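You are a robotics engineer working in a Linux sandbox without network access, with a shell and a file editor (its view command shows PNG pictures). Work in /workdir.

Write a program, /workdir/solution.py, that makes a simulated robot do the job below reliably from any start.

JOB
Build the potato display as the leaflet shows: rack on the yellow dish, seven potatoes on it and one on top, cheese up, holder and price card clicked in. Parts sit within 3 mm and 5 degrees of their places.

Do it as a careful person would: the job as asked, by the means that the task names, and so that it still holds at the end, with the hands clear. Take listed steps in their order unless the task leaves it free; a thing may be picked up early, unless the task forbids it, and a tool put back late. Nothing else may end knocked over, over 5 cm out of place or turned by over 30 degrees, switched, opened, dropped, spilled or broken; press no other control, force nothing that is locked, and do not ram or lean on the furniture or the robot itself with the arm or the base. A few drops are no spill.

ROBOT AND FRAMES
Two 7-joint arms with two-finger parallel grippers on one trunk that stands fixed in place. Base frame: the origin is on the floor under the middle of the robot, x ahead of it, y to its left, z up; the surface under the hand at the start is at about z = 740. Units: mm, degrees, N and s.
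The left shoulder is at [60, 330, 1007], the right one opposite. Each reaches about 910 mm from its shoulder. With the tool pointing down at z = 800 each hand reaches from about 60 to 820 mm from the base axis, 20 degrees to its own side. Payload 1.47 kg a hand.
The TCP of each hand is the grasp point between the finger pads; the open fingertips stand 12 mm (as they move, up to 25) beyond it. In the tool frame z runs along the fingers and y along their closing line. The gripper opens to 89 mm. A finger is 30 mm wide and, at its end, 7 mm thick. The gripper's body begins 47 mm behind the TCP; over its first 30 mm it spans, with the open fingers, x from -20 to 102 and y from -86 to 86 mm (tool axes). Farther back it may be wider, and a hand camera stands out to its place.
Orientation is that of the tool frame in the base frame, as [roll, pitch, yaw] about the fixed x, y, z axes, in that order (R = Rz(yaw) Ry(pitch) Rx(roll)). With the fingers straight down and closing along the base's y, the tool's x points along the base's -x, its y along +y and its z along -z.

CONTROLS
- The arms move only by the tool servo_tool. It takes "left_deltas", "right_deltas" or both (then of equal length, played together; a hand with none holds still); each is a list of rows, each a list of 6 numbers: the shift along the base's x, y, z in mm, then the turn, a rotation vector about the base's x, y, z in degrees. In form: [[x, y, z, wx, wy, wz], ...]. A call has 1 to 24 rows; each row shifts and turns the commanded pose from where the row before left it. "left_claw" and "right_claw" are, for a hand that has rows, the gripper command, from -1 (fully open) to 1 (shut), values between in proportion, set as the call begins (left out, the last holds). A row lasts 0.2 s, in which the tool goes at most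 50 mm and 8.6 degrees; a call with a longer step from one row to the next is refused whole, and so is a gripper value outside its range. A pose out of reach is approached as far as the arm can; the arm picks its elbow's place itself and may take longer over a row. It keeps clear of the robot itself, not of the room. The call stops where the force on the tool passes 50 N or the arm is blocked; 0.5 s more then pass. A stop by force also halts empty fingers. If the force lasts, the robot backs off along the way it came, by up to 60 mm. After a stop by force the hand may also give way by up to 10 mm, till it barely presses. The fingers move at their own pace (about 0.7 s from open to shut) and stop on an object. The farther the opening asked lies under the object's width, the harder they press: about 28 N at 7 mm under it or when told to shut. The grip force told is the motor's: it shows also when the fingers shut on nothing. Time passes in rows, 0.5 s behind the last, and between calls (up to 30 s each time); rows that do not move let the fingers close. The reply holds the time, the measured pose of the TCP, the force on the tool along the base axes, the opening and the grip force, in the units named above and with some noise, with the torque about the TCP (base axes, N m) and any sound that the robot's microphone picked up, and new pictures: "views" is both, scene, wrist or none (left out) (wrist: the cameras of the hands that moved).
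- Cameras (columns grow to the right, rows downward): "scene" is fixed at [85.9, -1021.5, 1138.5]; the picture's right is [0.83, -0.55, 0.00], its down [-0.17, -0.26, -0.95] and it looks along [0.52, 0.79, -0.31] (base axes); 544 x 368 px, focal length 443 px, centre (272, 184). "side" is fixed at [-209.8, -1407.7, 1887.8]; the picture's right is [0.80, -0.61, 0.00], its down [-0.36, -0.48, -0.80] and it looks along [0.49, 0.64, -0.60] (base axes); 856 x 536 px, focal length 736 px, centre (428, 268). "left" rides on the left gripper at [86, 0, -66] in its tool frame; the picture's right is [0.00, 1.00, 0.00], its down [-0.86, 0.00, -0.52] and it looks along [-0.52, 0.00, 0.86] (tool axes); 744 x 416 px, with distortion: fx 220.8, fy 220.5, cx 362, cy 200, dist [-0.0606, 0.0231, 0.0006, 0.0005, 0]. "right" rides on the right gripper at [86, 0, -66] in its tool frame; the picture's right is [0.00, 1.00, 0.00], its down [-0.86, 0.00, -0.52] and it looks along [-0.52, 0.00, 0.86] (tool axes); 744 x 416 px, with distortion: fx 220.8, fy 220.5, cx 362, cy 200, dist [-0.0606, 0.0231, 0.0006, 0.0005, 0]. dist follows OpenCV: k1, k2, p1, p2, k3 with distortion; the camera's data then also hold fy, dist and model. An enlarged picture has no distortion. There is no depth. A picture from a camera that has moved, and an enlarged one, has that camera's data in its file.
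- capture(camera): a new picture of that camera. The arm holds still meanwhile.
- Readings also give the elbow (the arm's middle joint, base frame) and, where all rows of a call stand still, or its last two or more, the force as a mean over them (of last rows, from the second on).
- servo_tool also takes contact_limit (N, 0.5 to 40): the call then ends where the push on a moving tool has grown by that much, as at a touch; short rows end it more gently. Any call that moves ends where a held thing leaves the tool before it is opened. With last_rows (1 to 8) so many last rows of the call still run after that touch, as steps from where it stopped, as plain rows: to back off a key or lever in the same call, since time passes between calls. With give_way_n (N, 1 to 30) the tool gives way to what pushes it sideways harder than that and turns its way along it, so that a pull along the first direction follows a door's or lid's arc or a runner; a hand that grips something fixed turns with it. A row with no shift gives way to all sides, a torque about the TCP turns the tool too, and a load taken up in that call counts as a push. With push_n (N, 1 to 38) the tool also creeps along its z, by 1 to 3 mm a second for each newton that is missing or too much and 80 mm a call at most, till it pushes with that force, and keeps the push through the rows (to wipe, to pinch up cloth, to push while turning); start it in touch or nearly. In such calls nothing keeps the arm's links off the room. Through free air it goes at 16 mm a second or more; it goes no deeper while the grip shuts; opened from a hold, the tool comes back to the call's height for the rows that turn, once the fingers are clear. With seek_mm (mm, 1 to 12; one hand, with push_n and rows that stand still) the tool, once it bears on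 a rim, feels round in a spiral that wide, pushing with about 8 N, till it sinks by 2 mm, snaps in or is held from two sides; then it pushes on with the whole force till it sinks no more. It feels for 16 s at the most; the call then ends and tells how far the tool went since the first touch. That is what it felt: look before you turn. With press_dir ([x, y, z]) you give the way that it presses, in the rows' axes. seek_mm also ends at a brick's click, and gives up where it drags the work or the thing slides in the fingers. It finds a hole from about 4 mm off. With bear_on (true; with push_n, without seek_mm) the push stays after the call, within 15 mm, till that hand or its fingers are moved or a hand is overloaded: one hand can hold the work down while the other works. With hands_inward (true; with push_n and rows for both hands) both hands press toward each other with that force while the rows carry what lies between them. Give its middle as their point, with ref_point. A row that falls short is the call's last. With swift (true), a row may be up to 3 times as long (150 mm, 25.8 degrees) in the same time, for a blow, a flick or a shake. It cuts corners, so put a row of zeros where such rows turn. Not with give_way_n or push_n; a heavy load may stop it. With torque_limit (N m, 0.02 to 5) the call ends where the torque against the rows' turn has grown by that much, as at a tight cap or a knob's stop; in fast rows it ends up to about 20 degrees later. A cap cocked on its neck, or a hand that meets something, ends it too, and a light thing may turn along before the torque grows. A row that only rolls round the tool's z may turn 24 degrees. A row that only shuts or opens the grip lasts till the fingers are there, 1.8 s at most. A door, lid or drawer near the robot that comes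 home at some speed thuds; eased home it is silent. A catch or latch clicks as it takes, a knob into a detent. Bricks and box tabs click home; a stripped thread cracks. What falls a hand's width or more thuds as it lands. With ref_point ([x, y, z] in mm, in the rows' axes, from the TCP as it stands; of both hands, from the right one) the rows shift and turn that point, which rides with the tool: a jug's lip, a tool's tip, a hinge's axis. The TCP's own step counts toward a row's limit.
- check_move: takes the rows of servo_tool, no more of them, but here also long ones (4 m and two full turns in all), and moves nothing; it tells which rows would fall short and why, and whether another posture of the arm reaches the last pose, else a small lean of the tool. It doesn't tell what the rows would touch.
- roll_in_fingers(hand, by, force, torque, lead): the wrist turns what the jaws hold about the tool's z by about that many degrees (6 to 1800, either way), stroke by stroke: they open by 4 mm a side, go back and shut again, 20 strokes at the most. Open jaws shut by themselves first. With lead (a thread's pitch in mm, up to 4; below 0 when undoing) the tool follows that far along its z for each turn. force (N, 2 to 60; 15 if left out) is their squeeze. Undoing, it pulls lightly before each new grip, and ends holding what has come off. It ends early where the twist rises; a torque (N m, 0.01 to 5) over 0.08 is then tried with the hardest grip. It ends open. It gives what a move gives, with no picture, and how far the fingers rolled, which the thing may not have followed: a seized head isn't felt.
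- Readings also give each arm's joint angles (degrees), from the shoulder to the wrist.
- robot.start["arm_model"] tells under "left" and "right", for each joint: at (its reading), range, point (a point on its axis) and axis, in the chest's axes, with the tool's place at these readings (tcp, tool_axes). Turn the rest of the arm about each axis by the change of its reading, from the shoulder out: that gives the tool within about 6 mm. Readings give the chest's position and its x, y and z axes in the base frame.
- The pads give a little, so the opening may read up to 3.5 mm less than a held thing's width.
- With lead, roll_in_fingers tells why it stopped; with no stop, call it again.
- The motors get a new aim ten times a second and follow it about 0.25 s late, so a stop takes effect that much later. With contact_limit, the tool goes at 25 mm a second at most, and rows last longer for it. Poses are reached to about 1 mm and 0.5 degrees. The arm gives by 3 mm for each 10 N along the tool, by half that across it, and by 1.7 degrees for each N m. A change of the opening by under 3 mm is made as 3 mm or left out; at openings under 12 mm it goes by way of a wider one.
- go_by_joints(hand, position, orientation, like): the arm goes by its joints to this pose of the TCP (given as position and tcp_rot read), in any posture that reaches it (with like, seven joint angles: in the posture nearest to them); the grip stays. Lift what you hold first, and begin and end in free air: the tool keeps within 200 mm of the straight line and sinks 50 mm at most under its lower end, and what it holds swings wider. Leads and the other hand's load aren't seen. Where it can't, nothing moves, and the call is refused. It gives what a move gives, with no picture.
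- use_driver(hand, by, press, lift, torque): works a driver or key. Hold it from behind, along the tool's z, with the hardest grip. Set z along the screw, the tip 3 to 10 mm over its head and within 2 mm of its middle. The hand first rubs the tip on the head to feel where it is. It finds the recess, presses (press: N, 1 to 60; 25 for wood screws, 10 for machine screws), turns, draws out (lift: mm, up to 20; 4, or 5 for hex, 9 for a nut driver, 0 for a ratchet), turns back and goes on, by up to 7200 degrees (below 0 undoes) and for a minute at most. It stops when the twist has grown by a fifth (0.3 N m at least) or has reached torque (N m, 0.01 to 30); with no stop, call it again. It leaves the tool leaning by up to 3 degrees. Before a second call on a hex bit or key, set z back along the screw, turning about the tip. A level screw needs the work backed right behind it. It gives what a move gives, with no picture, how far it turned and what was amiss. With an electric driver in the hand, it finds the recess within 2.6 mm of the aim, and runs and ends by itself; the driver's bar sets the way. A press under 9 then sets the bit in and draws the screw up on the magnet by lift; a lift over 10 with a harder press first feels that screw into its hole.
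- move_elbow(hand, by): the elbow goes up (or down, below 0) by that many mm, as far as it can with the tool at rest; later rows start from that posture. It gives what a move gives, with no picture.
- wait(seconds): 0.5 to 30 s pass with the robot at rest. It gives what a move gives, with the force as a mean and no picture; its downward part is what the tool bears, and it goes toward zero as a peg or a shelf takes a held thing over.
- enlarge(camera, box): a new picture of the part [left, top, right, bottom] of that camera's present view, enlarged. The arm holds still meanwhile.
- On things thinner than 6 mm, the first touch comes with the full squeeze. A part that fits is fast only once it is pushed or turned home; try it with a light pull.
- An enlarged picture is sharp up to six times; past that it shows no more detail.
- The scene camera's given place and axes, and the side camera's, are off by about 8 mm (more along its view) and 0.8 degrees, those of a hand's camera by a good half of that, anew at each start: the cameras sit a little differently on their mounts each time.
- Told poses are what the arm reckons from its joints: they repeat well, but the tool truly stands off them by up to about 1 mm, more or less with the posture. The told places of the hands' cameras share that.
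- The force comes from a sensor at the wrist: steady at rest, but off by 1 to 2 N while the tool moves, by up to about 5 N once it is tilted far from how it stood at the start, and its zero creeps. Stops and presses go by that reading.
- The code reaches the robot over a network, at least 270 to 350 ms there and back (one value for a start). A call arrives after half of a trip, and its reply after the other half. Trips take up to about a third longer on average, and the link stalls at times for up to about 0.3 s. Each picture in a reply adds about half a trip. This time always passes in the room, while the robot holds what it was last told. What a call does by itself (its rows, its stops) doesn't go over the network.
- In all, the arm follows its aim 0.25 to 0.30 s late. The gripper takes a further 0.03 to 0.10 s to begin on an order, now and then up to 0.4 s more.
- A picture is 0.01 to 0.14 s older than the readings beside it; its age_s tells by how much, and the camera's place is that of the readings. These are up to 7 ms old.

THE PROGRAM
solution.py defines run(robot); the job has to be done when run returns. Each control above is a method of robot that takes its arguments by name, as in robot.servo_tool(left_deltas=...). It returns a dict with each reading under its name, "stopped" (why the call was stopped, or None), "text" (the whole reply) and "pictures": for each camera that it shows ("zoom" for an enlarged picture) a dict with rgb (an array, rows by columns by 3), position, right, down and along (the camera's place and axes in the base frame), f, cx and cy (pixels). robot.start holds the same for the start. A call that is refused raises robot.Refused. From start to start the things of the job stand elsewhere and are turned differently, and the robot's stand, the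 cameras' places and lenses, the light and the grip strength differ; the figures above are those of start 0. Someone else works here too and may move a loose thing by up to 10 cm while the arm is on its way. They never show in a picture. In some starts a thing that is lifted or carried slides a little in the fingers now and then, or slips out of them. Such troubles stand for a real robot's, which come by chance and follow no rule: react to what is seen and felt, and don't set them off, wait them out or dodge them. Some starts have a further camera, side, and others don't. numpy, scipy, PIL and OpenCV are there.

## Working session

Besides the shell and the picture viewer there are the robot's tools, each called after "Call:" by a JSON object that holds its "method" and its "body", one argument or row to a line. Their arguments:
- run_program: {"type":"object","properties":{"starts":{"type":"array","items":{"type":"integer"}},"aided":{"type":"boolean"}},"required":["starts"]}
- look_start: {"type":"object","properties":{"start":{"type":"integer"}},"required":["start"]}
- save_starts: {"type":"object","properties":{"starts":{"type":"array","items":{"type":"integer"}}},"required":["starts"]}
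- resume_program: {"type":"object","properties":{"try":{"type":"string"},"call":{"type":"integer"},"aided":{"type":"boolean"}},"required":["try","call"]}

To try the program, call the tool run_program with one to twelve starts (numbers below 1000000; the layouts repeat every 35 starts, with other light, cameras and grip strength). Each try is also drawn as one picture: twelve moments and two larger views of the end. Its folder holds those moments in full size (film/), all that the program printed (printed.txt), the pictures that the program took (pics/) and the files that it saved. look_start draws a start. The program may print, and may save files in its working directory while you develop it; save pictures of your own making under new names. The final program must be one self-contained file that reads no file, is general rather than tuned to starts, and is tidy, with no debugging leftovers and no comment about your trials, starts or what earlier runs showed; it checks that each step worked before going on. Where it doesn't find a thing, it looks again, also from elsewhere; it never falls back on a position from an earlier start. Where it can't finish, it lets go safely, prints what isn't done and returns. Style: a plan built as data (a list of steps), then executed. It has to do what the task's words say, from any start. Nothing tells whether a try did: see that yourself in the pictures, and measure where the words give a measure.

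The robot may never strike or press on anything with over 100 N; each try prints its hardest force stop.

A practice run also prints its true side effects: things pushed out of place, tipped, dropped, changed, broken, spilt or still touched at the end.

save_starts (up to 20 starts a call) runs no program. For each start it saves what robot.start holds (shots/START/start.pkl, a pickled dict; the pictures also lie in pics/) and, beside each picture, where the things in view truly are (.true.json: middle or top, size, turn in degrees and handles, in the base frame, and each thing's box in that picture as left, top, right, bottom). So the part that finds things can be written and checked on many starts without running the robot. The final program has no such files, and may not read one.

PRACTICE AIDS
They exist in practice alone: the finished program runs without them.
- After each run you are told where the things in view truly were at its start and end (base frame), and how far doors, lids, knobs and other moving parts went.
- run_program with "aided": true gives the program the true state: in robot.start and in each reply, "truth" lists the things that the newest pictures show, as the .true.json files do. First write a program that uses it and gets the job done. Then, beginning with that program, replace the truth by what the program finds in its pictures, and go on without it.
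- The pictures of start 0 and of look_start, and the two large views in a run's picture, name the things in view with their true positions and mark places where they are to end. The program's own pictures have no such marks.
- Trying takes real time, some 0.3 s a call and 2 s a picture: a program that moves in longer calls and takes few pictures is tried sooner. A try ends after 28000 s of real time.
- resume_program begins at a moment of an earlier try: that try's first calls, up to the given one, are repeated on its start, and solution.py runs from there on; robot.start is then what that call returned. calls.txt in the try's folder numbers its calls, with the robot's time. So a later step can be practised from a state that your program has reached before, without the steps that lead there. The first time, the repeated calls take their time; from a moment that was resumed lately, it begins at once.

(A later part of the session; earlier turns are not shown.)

```bash
cd /workdir/dev; cat p6_job.py p7_plan.py
```

```text
# ---------------------------------------------------------------- the job

class Job:
    """What is known of the table, and for each step of the plan a way to do it and a way to check it."""

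    def __init__(self, robot):
        self.left, self.right = Hand(robot, 'left'), Hand(robot, 'right')
        self.height = 935
        self.dish = self.rack = self.rack_in_dish = self.block = self.holder = self.found = None
        self.dish_home = self.block_home = self.block_goal = self.table_edge = None
        self.tray, self.rack_trim = None, np.zeros(2)
        self.calibrated, self.begun, self.filled = set(), set(), set()
        self.clutter, self.missed = [], []
        self.attempt = 0

    def close_enough(self, pose, place, shift, angle):
        """Whether a part sits on its place; the bounds widen a little with each attempt."""
        slack = 1 + 0.2 * min(self.attempt, 4)
        return pose is not None and apart(pose, place) < shift * slack and angle_between(pose, place) < angle * slack

    def park(self, hand):
        if apart(hand.aim, PARKING[hand.name]) > 5:
            hand.travel(PARKING[hand.name], self.height, width=None if hand.holds else OPEN)
        if hand.twist > 35 and not hand.holds:
            hand.straighten()

    def make_ready(self, hand):
        """Gets the other hand out of the way, and this arm out of a twisted posture."""
        self.park(self.left if hand is self.right else self.right)
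        if hand.twist > 70 and not hand.holds:
            self.park(hand)

    # ---- looking for things

    def candidates(self, known, spot, farthest):
        """Where a thing was last seen, and then where wide pictures from several viewpoints suggest that it is."""
        if known is not None:
            yield known
        for eye, tilt in VIEWPOINTS:
            self.make_ready(self.right)
            self.right.travel(self.right.eye_at(eye, 0, tilt), self.height)
            yield from [pose for pose in spot(self.right.picture()) if 330 < pose[0, 3] < farthest][:2]

    def overhead(self, pose, height, half):
        self.make_ready(self.right)
        self.right.travel(self.right.eye_over(pose[:3, 3], height), self.height)
        return self.right.close_up(pose[:3, 3], half)

    def find_dish(self):
        """Measures the dish from above and returns the picture."""
        for guess in self.candidates(self.dish, spot_dish, 820):
            for _ in range(3):
                view = self.overhead(guess, 310, 165)
                dish = see_dish(view, guess)
                if dish is None:
                    break
                if apart(dish, guess) < 12:
                    self.dish = dish
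                    return view
                guess = dish
        raise Trouble('the dish is not to be seen')

    def find_rack_on_dish(self):
        view, rack = self.find_dish(), None
        if self.rack_in_dish is not None:
            rack = see_rack(view, nearby(self.dish @ self.rack_in_dish, x=(4, 2), y=(4, 2)), count_cells=False)
        if rack is None:
            rack = see_rack(view, nearby(self.dish @ RACK_SEAT, x=(12, 2), y=(12, 2), yaw=(6, 1.5)))
        if rack is None or rack[2, 3] < RIM_Z - 15:
            return None
        self.rack, self.rack_in_dish = rack, inv(self.dish) @ rack
        return rack

    def confirm_rack(self, view, free=AXES, model=RACK):
        rack = see_rack(view, nearby(self.rack, x=(4, 2), y=(4, 2)), free, False, model)
        need(rack is not None and apart(rack, self.rack) < 3 and angle_between(rack, self.rack) < 2.5, 'the rack is not where it was')
        self.rack = rack

    def find_loose_rack(self):
        """The rack on the table or, if it has been taken up before, askew on the dish."""
        for height in (RACK_Z, RIM_Z + 4) if 'rack' in self.begun else (RACK_Z,):
            for guess in self.candidates(None, lambda view: spot_rack(view, height), 820):
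                rack = see_lying_rack(self.overhead(guess, 330, 185), guess)
                if rack is not None:
                    self.table_edge = self.table_edge or rack[1, 3] - 140
                    return rack
        raise Trouble('the rack is not to be seen')

    def find_block(self):
        """Measures the block from above and returns the picture."""
        for guess in self.candidates(self.block, spot_block, 990):
            self.make_ready(self.right)
            self.right.travel(self.right.eye_at(apply(guess, (0, -120, 360)), 0, 30), self.height)
            view = self.right.close_up(shifted(guess, z=35)[:3, 3], 135)
            block = see_block(view, guess)
            if block is not None:
                self.block = block
                return view
        raise Trouble('the block is not to be seen')

    def potato_near(self, hand, guess, radius=30):
        return see_potato(hand.close_up(guess[:3, 3], radius + 20), any_way_up(guess), radius)[0]

    def near_leaflet(self, points):
        """Whether any of the points comes near the leaflet that leans behind the tray."""
        return (points[:, 0] - self.tray[0, 3] - 0.35 * (points[:, 2] - 827)).max() > 180

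    def fallen_potato(self, hand, blob):
        """The ways that a yellow thing may lie: on its side if its cheese shows from any side, else face down."""
        for facing in hand.bearing(blob) + np.array([150, 90, 30, -30, -90, -150]):
            poses = [hand.eye_on(blob[:3, 3], 270, facing, tilt) for tilt in (-8, 0, 10, 20)]
            poses = [pose for pose in poses if hand.stretch(pose) < REACH and not self.near_leaflet(apply(pose, CAMERA_CORNERS))]
            if poses:
                hand.travel(poses[0], poses[0][2, 3])
                guesses = (tipped(blob, tilt, facing + np.arange(-45, 46, 15)) for tilt in (74, 90, 50))
                potato = see_potato(hand.close_up(blob[:3, 3] - (0, 0, 15), 50), guesses, 25)[0]
                if potato is not None:
                    return [potato]
        hand.travel(hand.eye_over(blob[:3, 3], 230), self.height)
        return see_face_down(hand.close_up(blob[:3, 3] - (0, 0, 28), 60), blob)

    def misses(self, pose):
        """How often the fingers have failed to take a potato there."""
        return sum(apart(pose, other) < 25 for other in self.missed)

    def neighbours(self, hand, blob, blobs):
        """What lies round a yellow thing; those close by are measured, or else taken to fill a circle."""
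        others = []
        for other in (other for other in blobs if other is not blob):
            seen = self.potato_near(hand, other) if apart(other, blob) < 80 else other
            others += [seen] if seen is not None and tilt_of(seen) < 15 else [other, other @ level(0, 0, 0, 90)]
        return others

    def spare_among(self, hand, blobs):
        """The potatoes among yellow things, the easy ones first, each with what lies round it."""
        def bother(blob):
            return self.misses(blob), sum(apart(other, blob) < 80 for other in blobs), norm(blob[:3, 3] - self.right.shoulder)

        doubtful = []
        for blob in sorted(blobs, key=bother):
            potato = self.potato_near(hand, blob)
            if potato is None or not stands(potato):
                doubtful.append(blob)
            elif potato[2, 3] < blob[2, 3] + 45:
                yield potato, self.neighbours(hand, blob, blobs)
        for blob in doubtful:
            hand = min(self.left, self.right, key=lambda hand: hand.stretch(blob @ tool((0, 0, 0), 0)))
            self.make_ready(hand)
            ways = self.fallen_potato(hand, blob)
            others = self.neighbours(hand, blob, blobs) if ways else []
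            yield from ((potato, others) for potato in ways)

    def yellow_things(self, hand, eye, tilt):
        """What may be potatoes beside the dish, as seen from one viewpoint."""
        self.make_ready(hand)
        hand.travel(hand.eye_at(eye, 0, tilt), self.height, width=OPEN)
        return [blob for blob in spot_potatoes(hand.picture(), POTATO_Z)
                if norm(blob[:2, 3] - eye[:2]) < 380 and not self.behind_dish(blob, eye)
                and (self.block is None or apart(blob, self.block) > 135)]

    def behind_dish(self, blob, eye):
        """Whether the line of sight to a yellow thing meets the dish or what lies on it."""
        if self.dish is None:
            return False
        part = (RIM_Z + 45 - blob[2, 3]) / (eye[2] - blob[2, 3])
        return beyond_rim(self.dish, line(blob[:3, 3], blob[:3, 3] + part * (eye - blob[:3, 3]), 4)).min() < 5

    def tray_known(self):
        return self.tray is not None

    def look_for_tray(self):
        blobs = self.yellow_things(self.left, LOOKOUTS[self.attempt % len(LOOKOUTS)], 31)
        self.tray = need(find_tray([blob for blob in blobs if 300 < blob[0, 3] < 790]), 'the potatoes are not to be seen')

    def loose_potatoes(self):
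        """Potatoes beside the dish, from one viewpoint after another."""
        def in_bounds(blob):
            x, y = blob[:2, 3] - self.tray[:2, 3]
            return -345 < x < 170 and -560 < y < 220

        views = [(self.left, apply(self.tray, eye), 18) for eye in TRAY_VIEWS] + [(self.right, *view) for view in VIEWPOINTS]
        for count, (hand, eye, tilt) in enumerate(views):
            blobs = list(filter(in_bounds, self.yellow_things(hand, eye, tilt)))
            self.clutter = blobs + (self.clutter if count else [])
            yield from self.spare_among(hand, blobs)

    def stray_potatoes(self, name):
        """Potatoes on the rack that fill no place, beginning with one that has just missed its own."""
        seated = [self.place(other) for other in self.filled]
        if self.found is not None:
            yield self.found, seated
        blobs = [blob for blob in spot_potatoes(self.find_dish(), self.place('middle')[2, 3])
                 if beyond_rim(self.dish, blob[:3, 3]) < 0 and all(apart(blob, place) > 30 for place in seated)]
        for potato, others in self.spare_among(self.right, blobs):
            yield potato, others + seated

    # ---- the cameras

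    def camera_known(self, name):
        return name in self.calibrated

    def calibrate(self, name):
        """Finds how a hand's camera sits on its mount by looking at one potato from five sides."""
        potato = need(next((potato for potato, _ in self.loose_potatoes() if tilt_of(potato) < 10), None), 'no potato is to be seen')
        hand = self.left if name == 'left' else self.right
        self.make_ready(hand)
        potato, sightings = upright(potato, POTATO_Z), []
        for facing, tilt, distance, side in CALIBRATION_VIEWS:
            pose = hand.eye_on(potato[:3, 3], distance, hand.bearing(potato) / 2 + facing, tilt) @ level(0, side, 0)
            if hand.stretch(pose) < REACH:
                hand.travel(pose, 900 if sightings else self.height)
                view = hand.close_up(potato[:3, 3], 55)
                seen, points, pixels = see_potato(view, [any_way_round(potato)], 35)
                if seen is not None:
                    potato = upright(seen, POTATO_Z)
                    sightings.append((view, points, pixels))
        need(len(sightings) >= 4, 'the potato was not seen from enough sides')
        mount, _, misfit = solve_mount(sightings, potato)
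        need(misfit < 0.3, 'the pictures of the potato disagree')
        hand.mount = mount
        self.calibrated.add(name)

    # ---- the dish and the rack

    def card_tilts(self, rack):
        """The tilts of the hand with which it can bring the card to the holder of a rack."""
        seat = shifted(card_seat(rack), z=22)
        return [tilt for tilt in (25, 35, 45, 55) if self.right.stretch(card_grip(seat, tilt)) <= REACH + 3]

    def within_reach(self, dish):
        rack = dish @ RACK_SEAT
        hovers = [rack @ tool((x, y, z + 40), 0) for x, y, z in PLACES.values()]
        return bool(self.card_tilts(rack)) and all(self.right.stretch(hover) <= REACH + 8 for hover in hovers)

    def dish_in_reach(self):
        self.find_dish()
        return self.within_reach(self.dish)

    def draw_dish(self):
        """Hooks two fingertips into the dish and draws it toward the robot."""
        hand, dish = self.right, self.dish
        self.dish_home = dish if self.dish_home is None else self.dish_home
        way = next((way for way in range(0, 200, 2) if self.within_reach(dish @ level(0, 3 - way, 0))), None)
        hook = dish @ tool((0, -90, -14), 90)
        hand.travel(shifted(hook, z=45), self.height, width=50)
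        need(hand.push(hook, 5, 8), 'the fingers met the dish on their way in')
        need(hand.push(dish @ tool((0, -HOOK_REACH - need(way, 'the dish is too far off'), -14), 90), 5, 25), 'the dish sticks')
        self.dish = dish @ level(0, -way, 0)
        hand.go(self.dish @ tool((0, -90, -14), 90), step=10)
        hand.rise(self.height, width=OPEN)

    def rack_sits(self):
        self.found = self.find_rack_on_dish() if 'rack' in self.begun else None
        return self.close_enough(self.found, self.dish @ RACK_SEAT, 1.0, 1.0) and self.found[2, 3] < self.dish[2, 3] + 6.5

    def choose_tab(self, rack, seat):
        """The tab and the side to hold the rack by, so that the arm is at ease at both ends of the way."""
        def strain(choice):
            grips = [shifted(tab_grip(pose, *choice), z=40) for pose in (rack, seat)]
            return sum(max(0, self.right.stretch(grip) - 600) * 3 + 0.05 * self.right.stretch(grip)
                       + max(0, self.right.wrist_turn(grip) - 130) for grip in grips)

        return sorted(itertools.product((1, -1), (1, -1)), key=strain)[self.attempt // 3 % 2]

    def set_rack(self):
        """Sets the rack on the dish; after a near miss the aim is trimmed by most of that miss."""
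        hand, seat, self.rack_in_dish = self.right, self.dish @ RACK_SEAT, None
        if self.found is not None and apart(self.found, seat) < 3:
            self.rack_trim += 0.8 * (seat - self.found)[:2, 3]
        seat = shifted(seat, *self.rack_trim)
        if not hand.holds:
            rack = self.find_loose_rack() if self.found is None else self.found
            grip = tab_grip(rack, *self.choose_tab(rack, seat))
            hand.travel(shifted(grip, z=40), self.height, width=30)
            again = see_rack(hand.picture(), nearby(rack, x=(4, 2), y=(4, 2)), FLAT, count_cells=False)
            need(again is not None and apart(again, rack) < 3, 'the rack is not where it was')
            need(hand.push(grip, 5, 8), 'the fingers met the rack on their way down')
            hand.take(rack, 0.8, 3.5, 'rack')
            self.begun.add('rack')
        centre = hand.load[:3, 3]
        near = apart(hand.source, seat) < 30 and angle_between(hand.source, seat) < 10
        height = hand.carrying_to(seat)[2, 3] + 32 if near else self.height
        hand.rise(height, step=20)
        hand.go(hand.under(hand.carrying_to(seat), height), step=30, spin=7, pivot=centre)
        hand.go(shifted(hand.carrying_to(seat), z=32), step=15, pivot=centre)
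< truncated lines 288-420 >
...ACH - margin

    def block_in_reach(self):
        self.found = self.find_block()
        return self.handy(self.block, 0 if self.block_home is None else -4)

    def take_holder(self, view, tilt):
        hand = self.right
        holder = need(see_standing(view, self.block @ HOLDER_STAND, holder_model), 'the holder is not seen in the block')
        grip = stem_grip(holder, tilt)
        hand.travel(holder @ level(0, -32, 12) @ inv(holder) @ grip, self.height, width=44)
        guesses = nearby(holder, x=(9, 1.5), y=(9, 1.5))
        view = hand.picture()
        seen = see_outline([(view, holder_model(view, holder, 26), lightness)], guesses, FLAT, least=0.4)
        need(seen is not None and apart(seen, holder) < 6, 'the holder is not where it was')
        need(hand.push(grip, 5, 8), 'the fingers met something on their way to the holder')
        hand.take(holder, 9, 14, 'holder')

    def leave_holder(self):
        hand = self.right
        away = upright(hand.aim @ hand.load)[:3, :3] @ (0, -28, 14)
        hand.let_go(36)
        hand.go(shifted(hand.aim, *away), step=10)
        hand.rise(self.height, step=25)
        hand.let_go(OPEN)

    def display(self):
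        """Balls that cover what stands up from the rack."""
        potatoes = [(x, y, z - 18, 32) for x, y, z in map(PLACES.get, self.filled)]
        balls = np.array(RACK_BALLS + potatoes + (SIGN_BALLS if 'holder' in self.begun else []))
        return np.c_[apply(self.rack, balls[:, :3]), balls[:, 3]]

    def draw_block(self):
        """Draws the block nearer by the holder's stem, in two pulls where the first needs a flat hand."""
        hand, block, display = self.right, self.block, self.display()
        edge = min(self.table_edge, apply(block, BLOCK_ENDS)[:, 1].min())
        grip = inv(block) @ hand.easiest([stem_grip(block @ HOLDER_STAND, tilt) for tilt in (30, 45, 60)], REACH - 10)

        def room_at(pose):
            return min(beyond_rim(self.dish, apply(pose, BLOCK_AND_HAND[:, :3])).min(),
                       apply(pose, BLOCK_ENDS)[:, 1].min() - edge + 40,
                       hand.clearance(pose @ level(0, -28, 0) @ grip, display) + 15)

        goals = (plan_draw(block, lambda pose: self.handy(pose, margin), room_at) for margin in (24, 10))
        way = arc(block, need(next((goal for goal in goals if goal is not None), None), 'there is no room to draw the block'), 8)
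        if tilt_of(grip) < 145:
            near = [hand.stretch(stem_grip(pose @ HOLDER_STAND, 30)) < 590 for pose in way] + [True]
            way = way[:near.index(True) + 1]
        self.take_holder(self.found, 180 - tilt_of(grip))
        self.block_home = block if self.block_home is None else self.block_home
        grip = inv(block) @ hand.aim
        moved = hand.follow([pose @ grip for pose in way], contact_limit=15)
        self.block = upright(hand.aim @ inv(grip), BLOCK_Z)
        self.leave_holder()
        need(moved, 'the block sticks')

    def shove(self, way, width):
        """Pushes a thing with two fingertips that bear on its near side."""
        hand = self.right
        hand.travel(shifted(way[0], z=45), self.height, width=width)
        need(hand.push(way[0], 5, 6), 'the fingers met something on their way down')
        hand.follow(way[1:], contact_limit=30)
        hand.go(shifted(hand.aim, *turn('z', facing_of(hand.aim)) @ (-15, 0, 10)), step=10)
        hand.rise(self.height, width=OPEN)

    def block_back(self):
        if self.block_home is None:
            return True
        self.find_block()
        return apart(self.block, self.block_home) < 35 + 2 * self.attempt and angle_between(self.block, self.block_home) < 20

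    def return_block(self):
        """Shoves the block as near to its home as lets the hand stay well clear of the display."""
        def way_to(home):
            return plan_shove(self.right, self.block, home, (0, -40, -6), (10, 20, 30, 40, 50))

        def cost(home):
            room = min(self.right.clearance(pose, self.display()) for pose in way_to(home))
            return apart(home, self.block_home) + angle_between(home, self.block_home) + 4 * max(0, 45 - room)

        home = min(nearby(self.block_home, x=(18, 18), y=(18, 18), yaw=(12, 6)), key=cost)
        self.shove(way_to(home), OPEN)
        self.block = home

    def dish_back(self):
        return self.dish_home is None or (self.find_dish() and apart(self.dish, self.dish_home) < 35)

    def return_dish(self):
        self.shove(plan_shove(self.right, self.dish, self.dish_home, (0, -DISH_HALF - 16, -6), (30,)), 60)
        self.dish = self.dish_home

    # ---- the holder and the card

    def click_in(self, line_up, depth, force, name):
        """Lines what is held up over its mouth by the cameras, and pushes it home."""
        hand = self.right
        for attempt in range(4):
            goal = hand.carrying_to(line_up(depth))
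            hand.push(shifted(goal, z=-5), 1.5, force)
            if attempt > 0 and hand.pose[2, 3] > goal[2, 3] + 4 and hand.holds:
                hand.send([[0] * 6] * 2, push_n=force, seek_mm=4, press_dir=[0, 0, -1])
                hand.aim = hand.pose
            if 'snap' in hand.reply['text']:
                return
            need(hand.holds, f'the {name} has left the fingers')
            hand.go(shifted(hand.aim, z=goal[2, 3] + depth + 9 - hand.aim[2, 3]), step=5)
        raise Trouble(f'the {name} does not click in')

    def holder_seat(self):
        return upright(self.rack) @ HOLDER_SEAT

    def holder_sits(self):
        if 'holder' not in self.begun or self.right.holds:
            return False
        need(self.find_rack_on_dish(), 'the rack is not seen on the dish')
        seat = self.holder_seat()
        guesses = nearby(seat, x=(4, 2), y=(8, 2), z=(12, 3))
        for height in (170, 240):
            view = self.overhead(seat @ level(0, 0, 125), height, 60)
            self.holder = see_outline([(view, bar_model(view, seat, BAR[1][2]), blackness)], guesses, ('x', 'y', 'z', 'yaw'))
            if self.holder is not None:
                break
        return self.close_enough(self.holder, seat, 4, 4) and self.holder[2, 3] < seat[2, 3] + 3

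    def line_up_holder(self, depth):
        """Measures the holder in the fingers where its grey tip shows against a potato, and brings it over the socket."""
        hand = self.right
        for _ in range(3):
            hand.go(hand.carrying_to(self.place('back right') @ level(0, 6, 18)), step=15)
            expected = hand.pose @ hand.load
            wide, close = hand.picture(), hand.close_up(expected[:3, 3], 30)
            looks = [(wide, bar_model(wide, expected), blackness), (close, tip_model(close, expected), greyness)]
            hand.seen_holding(see_outline(looks, hand.slid((6, 1.5), (10, 1)), AXES, least=0.4), 'holder')
            hand.go(shifted(hand.carrying_to(self.holder_seat()), z=58), step=15)
            hand.settle(shifted(hand.carrying_to(self.holder_seat()), z=depth + 6))
            wide, expected = hand.picture(), hand.pose @ hand.load
            self.confirm_rack(wide, FLAT, RACK_REAR)
            again = see_outline([(wide, bar_model(wide, expected), blackness)], hand.slid((6, 1.5), (0, 1)), AXES[:3], least=0.4)
            if again is not None and norm(again[:3, 3] - expected[:3, 3]) < 1:
                return self.holder_seat()
            hand.go(shifted(hand.aim, z=28), step=15)
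        raise Trouble('the holder keeps sliding in the fingers')

    def set_holder(self):
        hand = self.right
        if not hand.holds:
            need(self.find_rack_on_dish(), 'the rack is not seen on the dish')
            self.take_holder(self.find_block(), 30)
            hand.go(shifted(hand.aim, z=35), step=8)
        self.begun.add('holder')
        hand.travel(shifted(hand.carrying_to(self.place('back right')), z=25), 985, step=30)
        self.click_in(self.line_up_holder, SOCKET[2], 16, 'holder')
        self.height = 990
        self.leave_holder()

    def watch_sign(self):
        """A picture of the holder's bar and the card from the left hand."""
        bar = apply(self.holder, (0, 0, 150))
        toward = self.left.bearing(self.holder) + 12
        eyes = [self.left.eye_at(bar - turn('z', toward) @ (back, 0, -130), toward + 188, -15) for back in range(280, 540, 20)]
        pose = self.left.easiest(eyes, REACH - 30)
        if apart(self.left.aim, pose) > 10:
            self.left.travel(pose, self.height)
        return self.left.close_up(bar, 75)

    def bar_in(self, view, box):
        look = view, holder_model(view, self.holder, 95, box), lightness
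        return need(see_outline([look], nearby(self.holder, x=(6, 1.5), z=(6, 1.5)), UPRIGHT, least=0.4),
                    'the holder is not where it was')

    def line_up_card(self, depth):
        """Measures the card against the bar in one picture, so that what the left arm is off drops out."""
        hand, seat = self.right, self.holder @ CARD_SEAT
        for _ in range(4):
            hand.pause()
            view, expected = self.watch_sign(), hand.pose @ hand.load
            bar = self.bar_in(view, BAR)
            edges = card_model(view, expected, 0)
            card = see_outline([(view, edges[edges[:, 2] < 55], lightness)], hand.slid((8, 2), (12, 1.5)), UPRIGHT)
            hand.seen_holding(None if card is None else self.holder @ inv(bar) @ card, 'card')
            hover = shifted(hand.carrying_to(seat), z=depth + 15)
            lined_up = apart(hand.pose @ hand.load, seat) < 0.6 and angle_between(hand.pose, hover) < 0.8
            hand.settle(hover)
            if lined_up:
                break
        return seat

    def card_sits(self):
        if 'card' not in self.begun or self.right.holds:
            return False
        view = self.watch_sign()
        seat = self.bar_in(view, BAR_FRONT) @ CARD_SEAT
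        card = see_outline([(view, card_model(view, seat, 14), lightness)], nearby(seat, x=(4, 2), z=(12, 2)), UPRIGHT)
        return self.close_enough(card, seat, 2.5, 3) and card[2, 3] < seat[2, 3] + 2

    def set_card(self):
        hand = self.right
        if not hand.holds:
            view = self.find_block()
            card = need(see_standing(view, self.block @ CARD_STAND, card_model), 'the card is not seen in the block')
            grip = card_grip(card, self.card_tilt(card)[0])
            hand.travel(shifted(grip, z=35), self.height, width=24)
            view = hand.picture()
            edges = block_model(view, self.block)
            block = see_outline([(view, edges[edges[:, 0] < 0], woodiness)], nearby(self.block, x=(9, 3), y=(9, 3)), FLAT, 3, 0.3)
            need(block is not None and apart(block, self.block) < 8, 'the block is not where it was')
            hand.settle(shifted(grip, z=25))
            need(hand.push(grip, 5, 4), 'the fingers met the card on their way down')
            hand.take(card, 0.8, 3.5, 'card')
            hand.go(shifted(hand.aim, z=45), step=8)
        self.begun.add('card')
        above = shifted(self.holder @ CARD_SEAT, z=30)
        if apart(hand.aim @ hand.load, above) > 60:
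            beside = hand.easiest([hand.carrying_to(above @ level(130, -back, 0)) for back in range(0, 121, 30)], REACH - 10)
            hand.rise(beside[2, 3], step=25)
            hand.go(beside, step=30)
        hand.go(hand.carrying_to(above), step=20)
        self.click_in(self.line_up_card, BAR[1][2] - CARD_SEAT[2, 3], 10, 'card')
        self.height = 1045
        hand.let_go(30)
        hand.go(shifted(hand.aim, *self.holder[:3, :3] @ (50, -5, 40)), step=15)
        hand.let_go(OPEN)

    # ---- ending a step

    def hands_clear(self):
        return all(not hand.holds and apart(hand.aim, PARKING[hand.name]) < 5 for hand in (self.left, self.right))

    def clear_hands(self):
        self.recover()
        self.park(self.left)
        self.park(self.right)

    def recover(self, for_good=False):
        """Puts what is held back where it was taken, and raises both hands."""
        for hand in (self.left, self.right):
            hand.pause()
            hand.aim = hand.pose
            if hand.holds:
                source = hand.carrying_to(hand.source)
                hand.travel(shifted(source, z=40), self.height)
                hand.push(shifted(source, z=-1), 3, 5)
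                if for_good or hand.pose[2, 3] < source[2, 3] + 5:
                    hand.let_go(hand.load_width + 14)
            elif hand.load is not None or hand.read('width') < 10:
                hand.let_go(hand.read('width') + 20)
            hand.withdraw(self.height)
            if not hand.holds:
                hand.let_go(OPEN)


# ---------------------------------------------------------------- the plan

Step = collections.namedtuple('Step', 'name check action details tidying', defaults=((), False))

LOWER_PLACES = [name for name in PLACES if name != 'top']
PLAN = [
    Step('potatoes found', Job.tray_known, Job.look_for_tray),
    *(Step(f'{name} camera calibrated', Job.camera_known, Job.calibrate, (name,)) for name in ('left', 'right')),
    Step('dish within reach', Job.dish_in_reach, Job.draw_dish),
    Step('rack on the dish', Job.rack_sits, Job.set_rack),
    Step('block within reach', Job.block_in_reach, Job.draw_block),
    *(Step(f'{name} potato on the rack', Job.potato_sits, Job.set_potato, (name,)) for name in LOWER_PLACES),
    *(Step(f'{name} potato still in place', Job.potato_sits, Job.set_potato, (name,)) for name in LOWER_PLACES[:-1]),
    Step('potato on top', Job.potato_sits, Job.set_potato, ('top',)),
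    Step('block still within reach', Job.block_in_reach, Job.draw_block),
    Step('holder clicked in', Job.holder_sits, Job.set_holder),
    Step('price card clicked in', Job.card_sits, Job.set_card),
    Step('block back in its place', Job.block_back, Job.return_block, tidying=True),
    Step('dish back in its place', Job.dish_back, Job.return_dish, tidying=True),
    Step('hands clear', Job.hands_clear, Job.clear_hands, tidying=True),
]


def carry_out(job, step, troubles):
    """Acts and checks until a step has worked or its attempts are spent."""
    for attempt in range(ATTEMPTS + 1):
        job.attempt = max(0, attempt - 1)
        try:
            if step.check(job, *step.details):
                return True
            if attempt < ATTEMPTS:
                step.action(job, *step.details)
        except troubles as trouble:
            print(f'{step.name}: {trouble}')
            with contextlib.suppress(*troubles):
                job.recover()
    with contextlib.suppress(*troubles):
        job.recover(for_good=True)
    return False


def run(robot):
    job, troubles, undone = Job(robot), (Trouble, robot.Refused), []
    for step in PLAN:
        if (undone and not step.tidying) or not carry_out(job, step, troubles):
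            undone.append(step.name)
    print('Not done: ' + '; '.join(undone) if undone else 'The potato display is built.')
```

```bash
cd /workdir/dev; sed -n 284,425p p6_job.py
```

```text
        height = hand.carrying_to(seat)[2, 3] + 32 if near else self.height
        hand.rise(height, step=20)
        hand.go(hand.under(hand.carrying_to(seat), height), step=30, spin=7, pivot=centre)
        hand.go(shifted(hand.carrying_to(seat), z=32), step=15, pivot=centre)
        for rise in (12, 3):
            view = hand.picture()
            need(dish_still_at(view, self.dish), 'the dish is not where it was')
            hand.seen_holding(see_rack(view, hand.slid((6, 1.5), (10, 1.25)), count_cells=False), 'rack')
            hand.settle(shifted(hand.carrying_to(seat), z=rise))
        hand.push(shifted(hand.carrying_to(seat), z=-1.5), 1, 6)
        hand.let_go(14)
        hand.rise(self.height, step=20)
        hand.let_go(OPEN)

    # ---- the potatoes

    def place(self, name):
        return upright(self.rack) @ level(*PLACES[name])

    def potato_sits(self, name):
        self.found = None
        self.filled.discard(name)
        if name in self.begun and not self.right.holds:
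            need(self.find_rack_on_dish(), 'the rack is not seen on the dish')
            potato = self.potato_near(self.right, self.place(name))
            if potato is not None and (name != 'top' or potato[2, 3] > self.place(name)[2, 3] - 15):
                self.found = potato
        if self.close_enough(self.found, self.place(name), 1.5, 2.5):
            self.filled.add(name)
        return name in self.filled

    def room_for(self, hand, pose, width, others):
        """Whether a hand reaches a pose from above and keeps clear of potatoes, dish, leaflet and pouches there."""
        plumb, half, beside_dish = tool(pose[:3, 3], facing_of(pose)), width / 2, pose[2, 3] < RIM_Z
        fingers = apply(plumb, [(x, side * (half + out), 0) for x in (-15, 0, 15) for side in (-1, 1) for out in (0, 9)])
        knuckles = apply(plumb, [(x, side * (half + 25), 0) for x in (-15, 15) for side in (-1, 1)])
        camera = apply(pose, CAMERA_CORNERS)
        balls = ([(*apply(other, (0, 0, -20)), 32) for other in others + list(map(self.place, self.filled))]
                 + [(*point, 0) for point in apply(self.dish, DISH[::4, :3])])
        hemmed_in = beside_dish and (beyond_rim(self.dish, np.r_[knuckles, camera]).min() < 2 or self.near_leaflet(camera)
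                                     or camera[:, 1].max() > self.tray[1, 3] + 215)
        return (hand.stretch(shifted(pose, z=45)) < REACH + (-15 if beside_dish else 10) and hand.wrist_turn(pose) < 160
                and clear_of(others, fingers) and hand.clearance(pose, np.array(balls)) > -12 and not hemmed_in)

    def take_potato(self, potato, grip):
        hand, hold = grip.hand, tool((0, 0, 0), grip.spin, grip.tilt)
        self.make_ready(hand)
        hand.travel(shifted(stance(potato) @ hold, z=55), self.height, width=grip.width)
        if stands(potato) or (grip.spin == 0 and tilt_of(potato) < 120):
            seen = see_potato(hand.close_up(potato[:3, 3], 42), [leaning(potato)], 22)[0]
            need(seen is not None and apart(seen, potato) < 10, 'the potato is not where it was')
            potato = seen
        hand.settle(shifted(stance(potato) @ hold, z=25 if stands(potato) else 45))
        need(hand.push(stance(potato) @ hold, 5, 6), 'the fingers met something on their way down')
        hand.take(potato, 47, grip.width - 7, 'potato')

    def free_spot(self, hand, potato, held_at, others):
        """A tool pose that sets a potato down, as upright as may be, where there is room and the right hand reaches."""
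        def release(spot, facing):
            poses = (tool(spot, facing, tilt) for tilt in range(-10, 46 if tilt_of(potato) < 120 else 61, 5))
            return min(poses, key=lambda pose: tilt_of(pose @ load))

        load, facings = inv(held_at) @ potato, [0, 30, -30, 60, -60, 90, -90]
        if stands(potato):
            facings = facing_of(held_at) - wrap(yaw_of(potato), 180) + np.array([0, 180, 90, -90])
        others = others + [blob for blob in self.clutter if apart(blob, potato) > 30]
        spots = [spot for spot in apply(self.tray, [(x, y, POTATO_GRIP[2]) for x, y in FREE_SPOTS])
                 if all(norm(spot[:2] - other[:2, 3]) > 82 for other in others) and beyond_rim(self.dish, spot) > 75
                 and self.right.stretch(tool(spot + (0, 0, 45), 0)) < REACH - 20]
        poses = (release(spot, facing) for spot in spots for facing in facings)
        return next((pose for pose in poses if self.room_for(hand, pose, 80, others)), None)

    def move_aside(self, hand, others):
        pose = need(self.free_spot(hand, hand.source, hand.pose, others), 'there is no free spot')
        short = hand.source[2, 3] < RIM_Z and apart(pose, hand.aim) < 260 and stands(hand.source)
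        hand.travel(shifted(pose, z=55), 860 if short else self.height - 20, step=30)
        hand.push(shifted(pose, z=-16), 5, 3)
        need(hand.holds, 'the potato has left the fingers')
        if hand.pose[2, 3] > pose[2, 3] + 10:
            return self.move_aside(hand, others + [level(*pose[:3, 3])])
        hand.let_go(hand.load_width + 12)
        hand.go(shifted(hand.aim, z=45), step=15)

    def goes_straight_on(self, potato, grip):
        """Whether a grip holds a potato so that it can be set on the rack."""
        return grip.hand is self.right and grip.spin % 180 == 0 and grip.tilt == 0 and tilt_of(potato) < 15

    def grips_for(self, potato, others):
        """The grips that there is room for and that lead on, less those that have failed twice."""
        def serves(grip):
            pose = stance(potato) @ tool((0, 0, 0), grip.spin, grip.tilt)
            return self.room_for(grip.hand, pose, grip.width, others) and (
                self.goes_straight_on(potato, grip) or self.free_spot(grip.hand, potato, pose, others) is not None)

        return itertools.islice(filter(serves, potato_grips(potato, self.left, self.right)), self.misses(potato) // 2, None)

    def fetch_potato(self, name):
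        """Takes a potato across its width in the right hand; one that cannot be taken so is first moved aside."""
        for _ in range(10):
            strays = self.stray_potatoes(name) if name in self.begun else []
            choices = ((potato, others, grip) for potato, others in itertools.chain(strays, self.loose_potatoes())
                       for grip in self.grips_for(potato, others))
            potato, others, grip = need(next(choices, None), 'no potato is to be had')
            self.found = None
            self.missed.append(potato)
            self.take_potato(potato, grip)
            self.missed.pop()
            if self.goes_straight_on(potato, grip):
                return
            self.move_aside(grip.hand, others)
        raise Trouble('no potato comes to lie where the right hand can take it')

    def set_potato(self, name):
        hand = self.right
        if not hand.holds:
            self.fetch_potato(name)
        self.begun.add(name)
        hand.travel(shifted(hand.carrying_to(self.place(name)), z=45), self.height - 20, step=30)
        need(hand.holds, 'the potato has left the fingers')
        self.confirm_rack(hand.picture())
        expected = hand.pose @ hand.load
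        hand.seen_holding(see_potato(hand.close_up(expected[:3, 3], 38), [leaning(expected)], 14)[0], 'potato')
        need(hand.push(shifted(hand.carrying_to(self.place(name)), z=10), 5, 4), 'something lies in the potato\'s way')
        hand.settle(shifted(hand.carrying_to(self.place(name)), z=4))
        hand.push(shifted(hand.carrying_to(self.place(name)), z=-1.5), 1.5, 3)
        hand.let_go(62)
        hand.go(shifted(hand.aim, z=45), step=15)

    # ---- the block

    def card_tilt(self, card):
        """The tilt that serves best for taking a card and for setting it in, and how far it stretches the arm to take it."""
        return min((self.right.stretch(shifted(card_grip(card, tilt), z=50)), tilt) for tilt in self.card_tilts(self.rack) or [55])[::-1]

    def handy(self, block, margin=0):
        holder = shifted(stem_grip(block @ HOLDER_STAND, 30), z=50)
        return max(self.card_tilt(block @ CARD_STAND)[1], self.right.stretch(holder)) <= REACH - margin

    def block_in_reach(self):
        self.found = self.find_block()
        return self.handy(self.block, 0 if self.block_home is None else -4)
```

```bash
cd /workdir/dev; cat dbg.py res.sh lib.py ed.py; cat kin.py | head -80; ls ../runs; ls /tmp/*.py | tail -60
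```

```text
# ======== debugging hooks
import json as _json, functools as _ft, traceback as _tb, time as _time
from PIL import Image as _Image
np.set_printoptions(suppress=True, linewidth=200, precision=1)
TAG = ['x']
DEBUG = {}
_fo = fit_outline
def fit_outline(*a):
    r = _fo(*a); DEBUG['share'] = r[1]; return r
_count = [0]
TRUTH = {}
_log = open('log.txt', 'w'); _trace = open('trace.txt', 'w')
def log(*a):
    print(*a, file=_log, flush=True)


class Spy:
    def __init__(self, robot):
        self.__dict__['r'] = robot
        self.__dict__['hands'] = {}
        self.__dict__['n'] = [0]

    def __getattr__(self, k):
        v = getattr(self.r, k)
        if not callable(v) or k == 'Refused':
            return v

        def call(**kw):
            out = v(**kw)
            self.n[0] += 1
            TRUTH['clock'], TRUTH['n'] = out.get('clock', TRUTH.get('clock')), self.n[0]
            if out.get('truth'):
                TRUTH['last'] = out['truth']
            for name, p in (out.get('pictures') or {}).items():
                cam = kw.get('camera', name)
                _count[0] += 1
                f = '%03d_%s_%s%s' % (_count[0], TAG[-1], cam[0], 'z' if name == 'zoom' else 'w')
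                TRUTH['pic'] = f
                _Image.fromarray(p['rgb']).save(f + '.png', compress_level=1)
                d = {a: (b.tolist() if hasattr(b, 'tolist') else b) for a, b in p.items() if a != 'rgb'}
                d['truth'] = out.get('truth')
                for n, h in self.hands.items():
                    d['h_' + n] = dict(tcp=h.read('position'), rot=h.read('tcp_rot'), width=h.read('width'), mount=h.mount.tolist(), load=None if h.load is None else h.load.tolist())
                d['cam'] = cam
                d['job'] = {a: getattr(JOB[0], a).tolist() for a in ('dish', 'rack', 'block', 'holder') if getattr(JOB[0], a, None) is not None}
                _json.dump(d, open(f + '.json', 'w'))
            if k == 'go_by_joints':
                log('    joints #%d %.0fs' % (self.n[0], out['clock']), kw['hand'], np.round(out[kw['hand'] + '_joint angles']).astype(int).tolist(), out[kw['hand'] + '_position'], out['stopped'])
            if k == 'servo_tool':
                n = 'left' if 'left_deltas' in kw else 'right'
                print(self.n[0], '%.0f' % out['clock'], TAG[-1], n[0], len(kw[n + '_deltas']), out[n + '_position'], out[n + '_tcp_rot'], 'F', out[n + '_contact_force'], 'w', out[n + '_width'], np.round(out[n + '_joint angles']).astype(int).tolist(), out['stopped'] and out['stopped'][:60], file=_trace, flush=True)
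                notes = [l for l in out['text'].split('\n') if 'joints allow' not in l and not ('force on the tool changed' in l and TAG[-1] in ('setpotato', 'setrack', 'moveaside')) and not l.startswith(('left_', 'right_', 'chest', 'clock'))]
                n = 'left' if 'left_deltas' in kw else 'right'
                q = np.round(out[n + '_joint angles']).astype(int).tolist()
                if abs(q[4]) > 140 or abs(q[6]) > 172:
                    if TRUTH.get('q') != q: notes.append('WRIST')
                    TRUTH['q'] = q
                notes = [n for n in notes if not n.startswith('stops so far')]
                if notes:
                    log('    ! #%d %s %.0fs %s' % (self.n[0], TAG[-1], out['clock'], n[0]), out[n + '_position'], out[n + '_contact_force'], out[n + '_width'], q, ' | '.join(notes)[:170])
            return out
        return call


def true(name, near=None):
    T = [t for t in TRUTH.get('last', []) if t['name'] == name]
    if near is not None:
        T.sort(key=lambda t: norm(np.array(t['centre']) - near[:3] + (0, 0, 20)))
    return T[0] if T else None


def brief(t):
    return '' if t is None else 'T(%d %d %d yaw %d tilt %d)' % (*t['centre'], t['yaw'], t['tilt'])


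def show(P):
    return 'None' if P is None else '(%.1f %.1f %.1f yaw %.1f tilt %.1f)' % (*P[:3, 3], yaw_of(P), tilt_of(P))


def six(M):
    return np.round(np.r_[M[:3, 3], Rotation.from_matrix(M[:3, :3]).as_rotvec(degrees=True)], 1).tolist()


def _tagged(name, f):
    @_ft.wraps(f)
    def g(*a, **k):
        TAG.append(name)
        try:
            return f(*a, **k)
        finally:
            TAG.pop()
    return g


for _n in ('find_dish', 'find_loose_rack', 'find_block', 'fetch_potato', 'fallen_potato', 'move_aside', 'take_potato', 'take_holder', 'line_up_holder', 'line_up_card', 'recover', 'click_in'):
    setattr(Job, _n, _tagged(_n.replace('_', ''), getattr(Job, _n)))


def _told(name, thing):
    f = globals()[name]
    def g(*a, **k):
        DEBUG['share'] = -1
        r = f(*a, **k)
        P = r[0] if isinstance(r, tuple) else r
        extra = (0 if r[1] is None else len(r[1])) if isinstance(r, tuple) else '%.2f' % DEBUG['share']
        if name == 'see_outline' and TAG[-1] in ('finddish', 'findblock'): return r
        log('   ', TRUTH.get('pic'), name, show(P), extra, brief(true(thing, None if P is None else P[:3, 3])) if thing else '')
        return r
    globals()[name] = g


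for _n, _t in (('see_potato', 'cheese potato'), ('see_dish', 'square yellow dish'), ('see_rack', 'potato rack'), ('see_block', 'slotted block'), ('see_outline', None)):
    _told(_n, _t)

_fd = see_face_down
def see_face_down(*a):
    r = _fd(*a); log('    FACEDOWN', TRUTH.get('pic'), show(r[0]) if r else None, '%.2f' % DEBUG['share'], brief(true('cheese potato', a[1][:3, 3]))); return r
_tp = Job.take_potato
def _take(self, potato, grip):
    log('    GRIP', show(potato), grip.hand.name, grip[1:])
    return _tp(self, potato, grip)
Job.take_potato = _take

_sm = solve_mount
def solve_mount(*a):
    r = _sm(*a); log('    mount', six(r[0]), show(r[1]), '%.2f' % r[2]); return r

_sh = Hand.seen_holding
def _seen(self, pose, name):
    before = self.load
    _sh(self, pose, name)
    log('    in hand', name, six(inv(before) @ self.load))
Hand.seen_holding = _seen

_ce = Job.close_enough
def _close(self, pose, place, *a):
    r = _ce(self, pose, place, *a)
    if pose is not None: log('    OFF', TAG[-1], six(inv(place) @ pose), r)
    return r
Job.close_enough = _close

_need = need
def need(value, complaint):
    try:
        return _need(value, complaint)
    except Trouble:
        log('  TROUBLE #%d' % TRUTH.get('n', 0), TAG, complaint)
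        raise

JOB = [None]
DROPS = []      # (name, condition(hand, pose), extra twist): practice drops, in order
_take2, _follow = Hand.take, Hand.follow
def _take3(self, thing, least, most, name):
    _take2(self, thing, least, most, name); self.what = name
Hand.take = _take3
def _follow2(self, poses, **o):
    if DROPS and self.load is not None and getattr(self, 'what', None) == DROPS[0][0]:
        for k, p in enumerate(poses):
            if DROPS[0][1](self, p @ self.load):
                d = DROPS.pop(0); w = self.load_width
                _follow(self, poses[:k + 1], **o)
                if len(d) > 2: _follow(self, self.path(self.aim @ self.load @ twist(d[2]) @ inv(self.load), 20, 8, (0, 0, 0)))
                log('  DROP', d[0], show(self.aim @ self.load))
                self.send([[0] * 6] * 2, width=min(OPEN, w + 25)); self.send([[0, 0, 10, 0, 0, 0]] * 3); self.send([[0] * 6], width=max(0, w - 14))
                self.aim = self.pose
                return False
    return _follow(self, poses, **o)
Hand.follow = _follow2
def lifted(h): return lambda hand, p: p[2, 3] - hand.source[2, 3] >= h
def carried(d): return lambda hand, p: apart(p, hand.source) >= d
_init = Job.__init__
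def _new(self, robot):
    _init(self, robot); JOB[0] = self; robot.hands.update(left=self.left, right=self.right)
Job.__init__ = _new


def _step(s):
    def act(*a):
        log('ACT', s.name, '#%d %.0fs' % (TRUTH.get('n', 0), TRUTH.get('clock', 0)), 'R', np.round(JOB[0].right.read('joint angles')).astype(int).tolist(), np.round(JOB[0].right.read('elbow')).astype(int).tolist())
        return s.action(*a)
    def check(*a):
        r = s.check(*a)
        if r: log('DONE', s.name, '#%d %.0fs' % (TRUTH.get('n', 0), TRUTH.get('clock', 0)))
        return r
    return s._replace(check=_tagged(s.check.__name__.replace('_', ''), check), action=_tagged(s.action.__name__.replace('_', ''), act))
PLAN = [_step(s) for s in PLAN]

import pickle as _pk, base64 as _b64, copy as _cp
RESUME = None; EXTRA = {}; KEEP = 99; SHIFT = 0
_co = carry_out
def carry_out(job, step, troubles):
    k = ALL.index(step)
    st = {a: b for a, b in job.__dict__.items() if a not in ('left', 'right') and not isinstance(b, View)}
    for n in ('left', 'right'):
        h = getattr(job, n)
        st[n] = {a: b for a, b in h.__dict__.items() if a not in ('robot', 'reply', 'lens')}
        st[n]['lens'] = {a: b for a, b in h.lens.__dict__.items() if a != 'rgb'}
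        st[n]['reply'] = {a: b for a, b in h.reply.items() if a not in ('pictures', 'truth')}
    _pk.dump((k, st), open('state_%02d_call%d.pkl' % (k, TRUTH.get('n', 0)), 'wb'))
    return _co(job, step, troubles)
ALL = list(PLAN)

def _restored(self, robot):
    k, st = _pk.loads(_b64.b64decode(RESUME))
    for n in ('left', 'right'):
        h = Hand.__new__(Hand); h.__dict__.update(st[n]); h.robot = robot
        h.lens = View.__new__(View); h.lens.__dict__.update(st[n]['lens']); h.lens.rgb = np.zeros((416, 744, 3))
        st[n] = h
    self.__dict__.update(st); self.__dict__.update(EXTRA); JOB[0] = self; robot.hands.update(left=self.left, right=self.right)

_run = run
def run(robot):
    t = _time.time()
    if RESUME:
        Job.__init__ = _restored
        del PLAN[:_pk.loads(_b64.b64decode(RESUME))[0] + SHIFT]
        del PLAN[KEEP:]
    try:
        _run(Spy(robot))
    except Exception:
        log(_tb.format_exc()); print('CRASH', _tb.format_exc()[-300:])
    log('real %.0f s' % (_time.time() - t))
def once(n, f): return lambda hand, p: len(JOB[0].filled) >= n and f(hand, p)
def tumbles(robot_seed, count, first=0):
    g = np.random.default_rng(robot_seed)
    return [('potato', once(n, lifted(g.uniform(45, 110))), [0, 0, 0, *g.uniform(-22, 22, 2), 0]) for n in sorted(g.integers(first, 8, count))]
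#!/bin/sh
# res.sh RUN STEP : debug build that resumes from a saved state
cd /workdir/dev; f=$(ls ../runs/$1/state_$2_*.pkl); echo $f
./mk.sh dbg.py; echo "RESUME = '$(base64 -w0 $f)'" >> ../solution.py
import glob as _g, os as _o
for _f in sorted(_g.glob(_o.path.dirname(_o.path.abspath(__file__))+'/p[0-9]*_*.py')): exec(compile(open(_f).read(),_f,'exec'))
from util import load, sheet, truth
from PIL import Image
import time, json, glob, os
np.set_printoptions(suppress=True,linewidth=170,precision=2)
def tr(p,name,near=None):
    T=[t for t in (p.get('truth') or []) if t['name']==name]
    if near is not None: T.sort(key=lambda t:np.hypot(*(np.array(t['centre'][:2])-near[:2])))
    return T[0] if T else None
def tcp_of(p): return frame(Rotation.from_euler('xyz',p['rot'],degrees=True).as_matrix(),p['tcp'])
def draw(view,pts,im=None,col=(0,255,0),k=1):
    if im is None: im=cv2.resize(view.rgb.astype('u1'),None,fx=k,fy=k,interpolation=cv2.INTER_CUBIC)
    for u,v in (view.project(np.reshape(pts,(-1,3)))+0.5)*k-0.5:
        if -5<u<5000 and -5<v<5000: cv2.circle(im,(int(u*16),int(v*16)),14,col,-1,cv2.LINE_AA,4)
    return im
def lv(f):
    p=load(f); return p,View(p,np.array(p['h_'+p['cam']]['mount']) if 'cam' in p else np.eye(4))
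def show(P): return 'None' if P is None else '(%.1f %.1f %.1f yaw %.1f tilt %.1f)' % (*P[:3, 3], yaw_of(P), tilt_of(P))
def brief(t): return None if t is None else (t['centre'], t['yaw'], t['tilt'])
def pics(run,n): return sorted(glob.glob(f'../runs/{run}/*{n}*.json'))
_M={}
def mount9(s):
    """rough mount for run 009 from potato pictures and the truth"""
    if s not in _M:
        S=[]
        for f in pics(f'009_start{s}','pot?_[ad]'):
            p=load(f); v=View(p); T=tcp_of(p); t=tr(p,'cheese potato',T[:3,3])
            if t is None or np.hypot(*(np.array(t['centre'][:2])-T[:2,3]))>8: continue
            c=np.array(t['centre'])+[0,0,21]; P,pts,seen=see_potato(v,any_way_round(level(*c)),30)
            if P is not None: S.append((v,apply(level(*c,t['yaw'])@level(0.6,1.4,0),pts),seen))
        r=least_squares(lambda x:np.r_[np.concatenate([(v.project(X,v.told@twist(x))-u).ravel()/4 for v,X,u in S]),x[3:]*8],np.zeros(6))
        _M[s]=twist(r.x)
    return _M[s]
def l9(s,n):
    p=load(f'../runs/009_start{s}/{n}'); return p,View(p,mount9(s))
def grid(files,out,cols=2,w=744):
    ims=[Image.open(f).convert('RGB') for f in files]
    ims=[i.resize((w,int(i.height*w/i.width))) for i in ims]
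    h=max(i.height for i in ims); rows=(len(ims)+cols-1)//cols
    S=Image.new('RGB',(cols*w,rows*h))
    for k,i in enumerate(ims): S.paste(i,((k%cols)*w,(k//cols)*h))
    S.save(out)
def sub(f,a,b,n=1):
    s=open(f).read(); assert s.count(a)>=1,(f,a); 
    if n==1: assert s.count(a)==1,(f,a,s.count(a))
    open(f,'w').write(s.replace(a,b))
def between(f,a,b,new):
    s=open(f).read(); i=s.index(a); j=s.index(b,i+1) if b else len(s); open(f,'w').write(s[:i]+new+s[j:])
import numpy as np, pickle
from scipy.spatial.transform import Rotation as Rot
from scipy.optimize import least_squares
def Rz(a): return Rot.from_euler('z',a,degrees=True).as_matrix()
def tool(psi,tilt=0,az=0):
    ax=np.array([-np.sin(np.radians(az)),np.cos(np.radians(az)),0])
    return Rot.from_rotvec(-tilt*ax,degrees=True).as_matrix()@Rz(psi)@np.diag([1.,-1,-1])
class Arm:
    def __init__(s,start,h):
        m=start['arm_model'][h]; s.at=np.array(m['at']); s.rng=np.array(m['range']); s.pt=np.array(m['point'])+start['chest position']; s.ax=np.array(m['axis']); s.ax/=np.linalg.norm(s.ax,axis=1)[:,None]
        s.tcp=np.array(m['tcp'])+start['chest position']; s.R=np.array(m['tool_axes']).T
    def fk(s,q):
        R=np.eye(3); t=np.zeros(3); P=[];A=[]
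        for i in range(7):
            P.append(R@s.pt[i]+t); A.append(R@s.ax[i])
            Q=Rot.from_rotvec(s.ax[i]*(q[i]-s.at[i]),degrees=True).as_matrix()
            t=t+R@(s.pt[i]-Q@s.pt[i]); R=R@Q
        return R@s.tcp+t,R@s.R,np.array(P),np.array(A)
002_start10
003_start0
004_start0
005_start0
006_start0
007_start0
008_start0
009_start1
009_start10
009_start11
009_start12
009_start2
009_start3
009_start4
009_start5
009_start6
009_start7
009_start8
009_start9
010_start15
010_start2
010_start7
011_start0
012_start0
013_start0
013_start2
014_start0
015_start12
015_start2
015_start5
015_start6
016_start2
017_start1
017_start10
017_start12
017_start14
017_start4
017_start5
017_start6
017_start7
018_start37
018_start38
018_start40
018_start42
018_start44
018_start50
018_start52
018_start53
019_start53
020_start53
021_start53
022_start53
023_start70
023_start72
023_start73
023_start78
023_start81
023_start83
023_start86
023_start89
024_start72
025_start107
025_start110
025_start113
025_start116
025_start121
025_start123
026_start140
026_start142
026_start144
026_start146
026_start148
026_start150
026_start152
026_start154
027_start53
028_start53
029_start53
030_start53
/tmp/a.py
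/tmp/b.py
/tmp/e.py
/tmp/s.py
/tmp/solution_026.py
```

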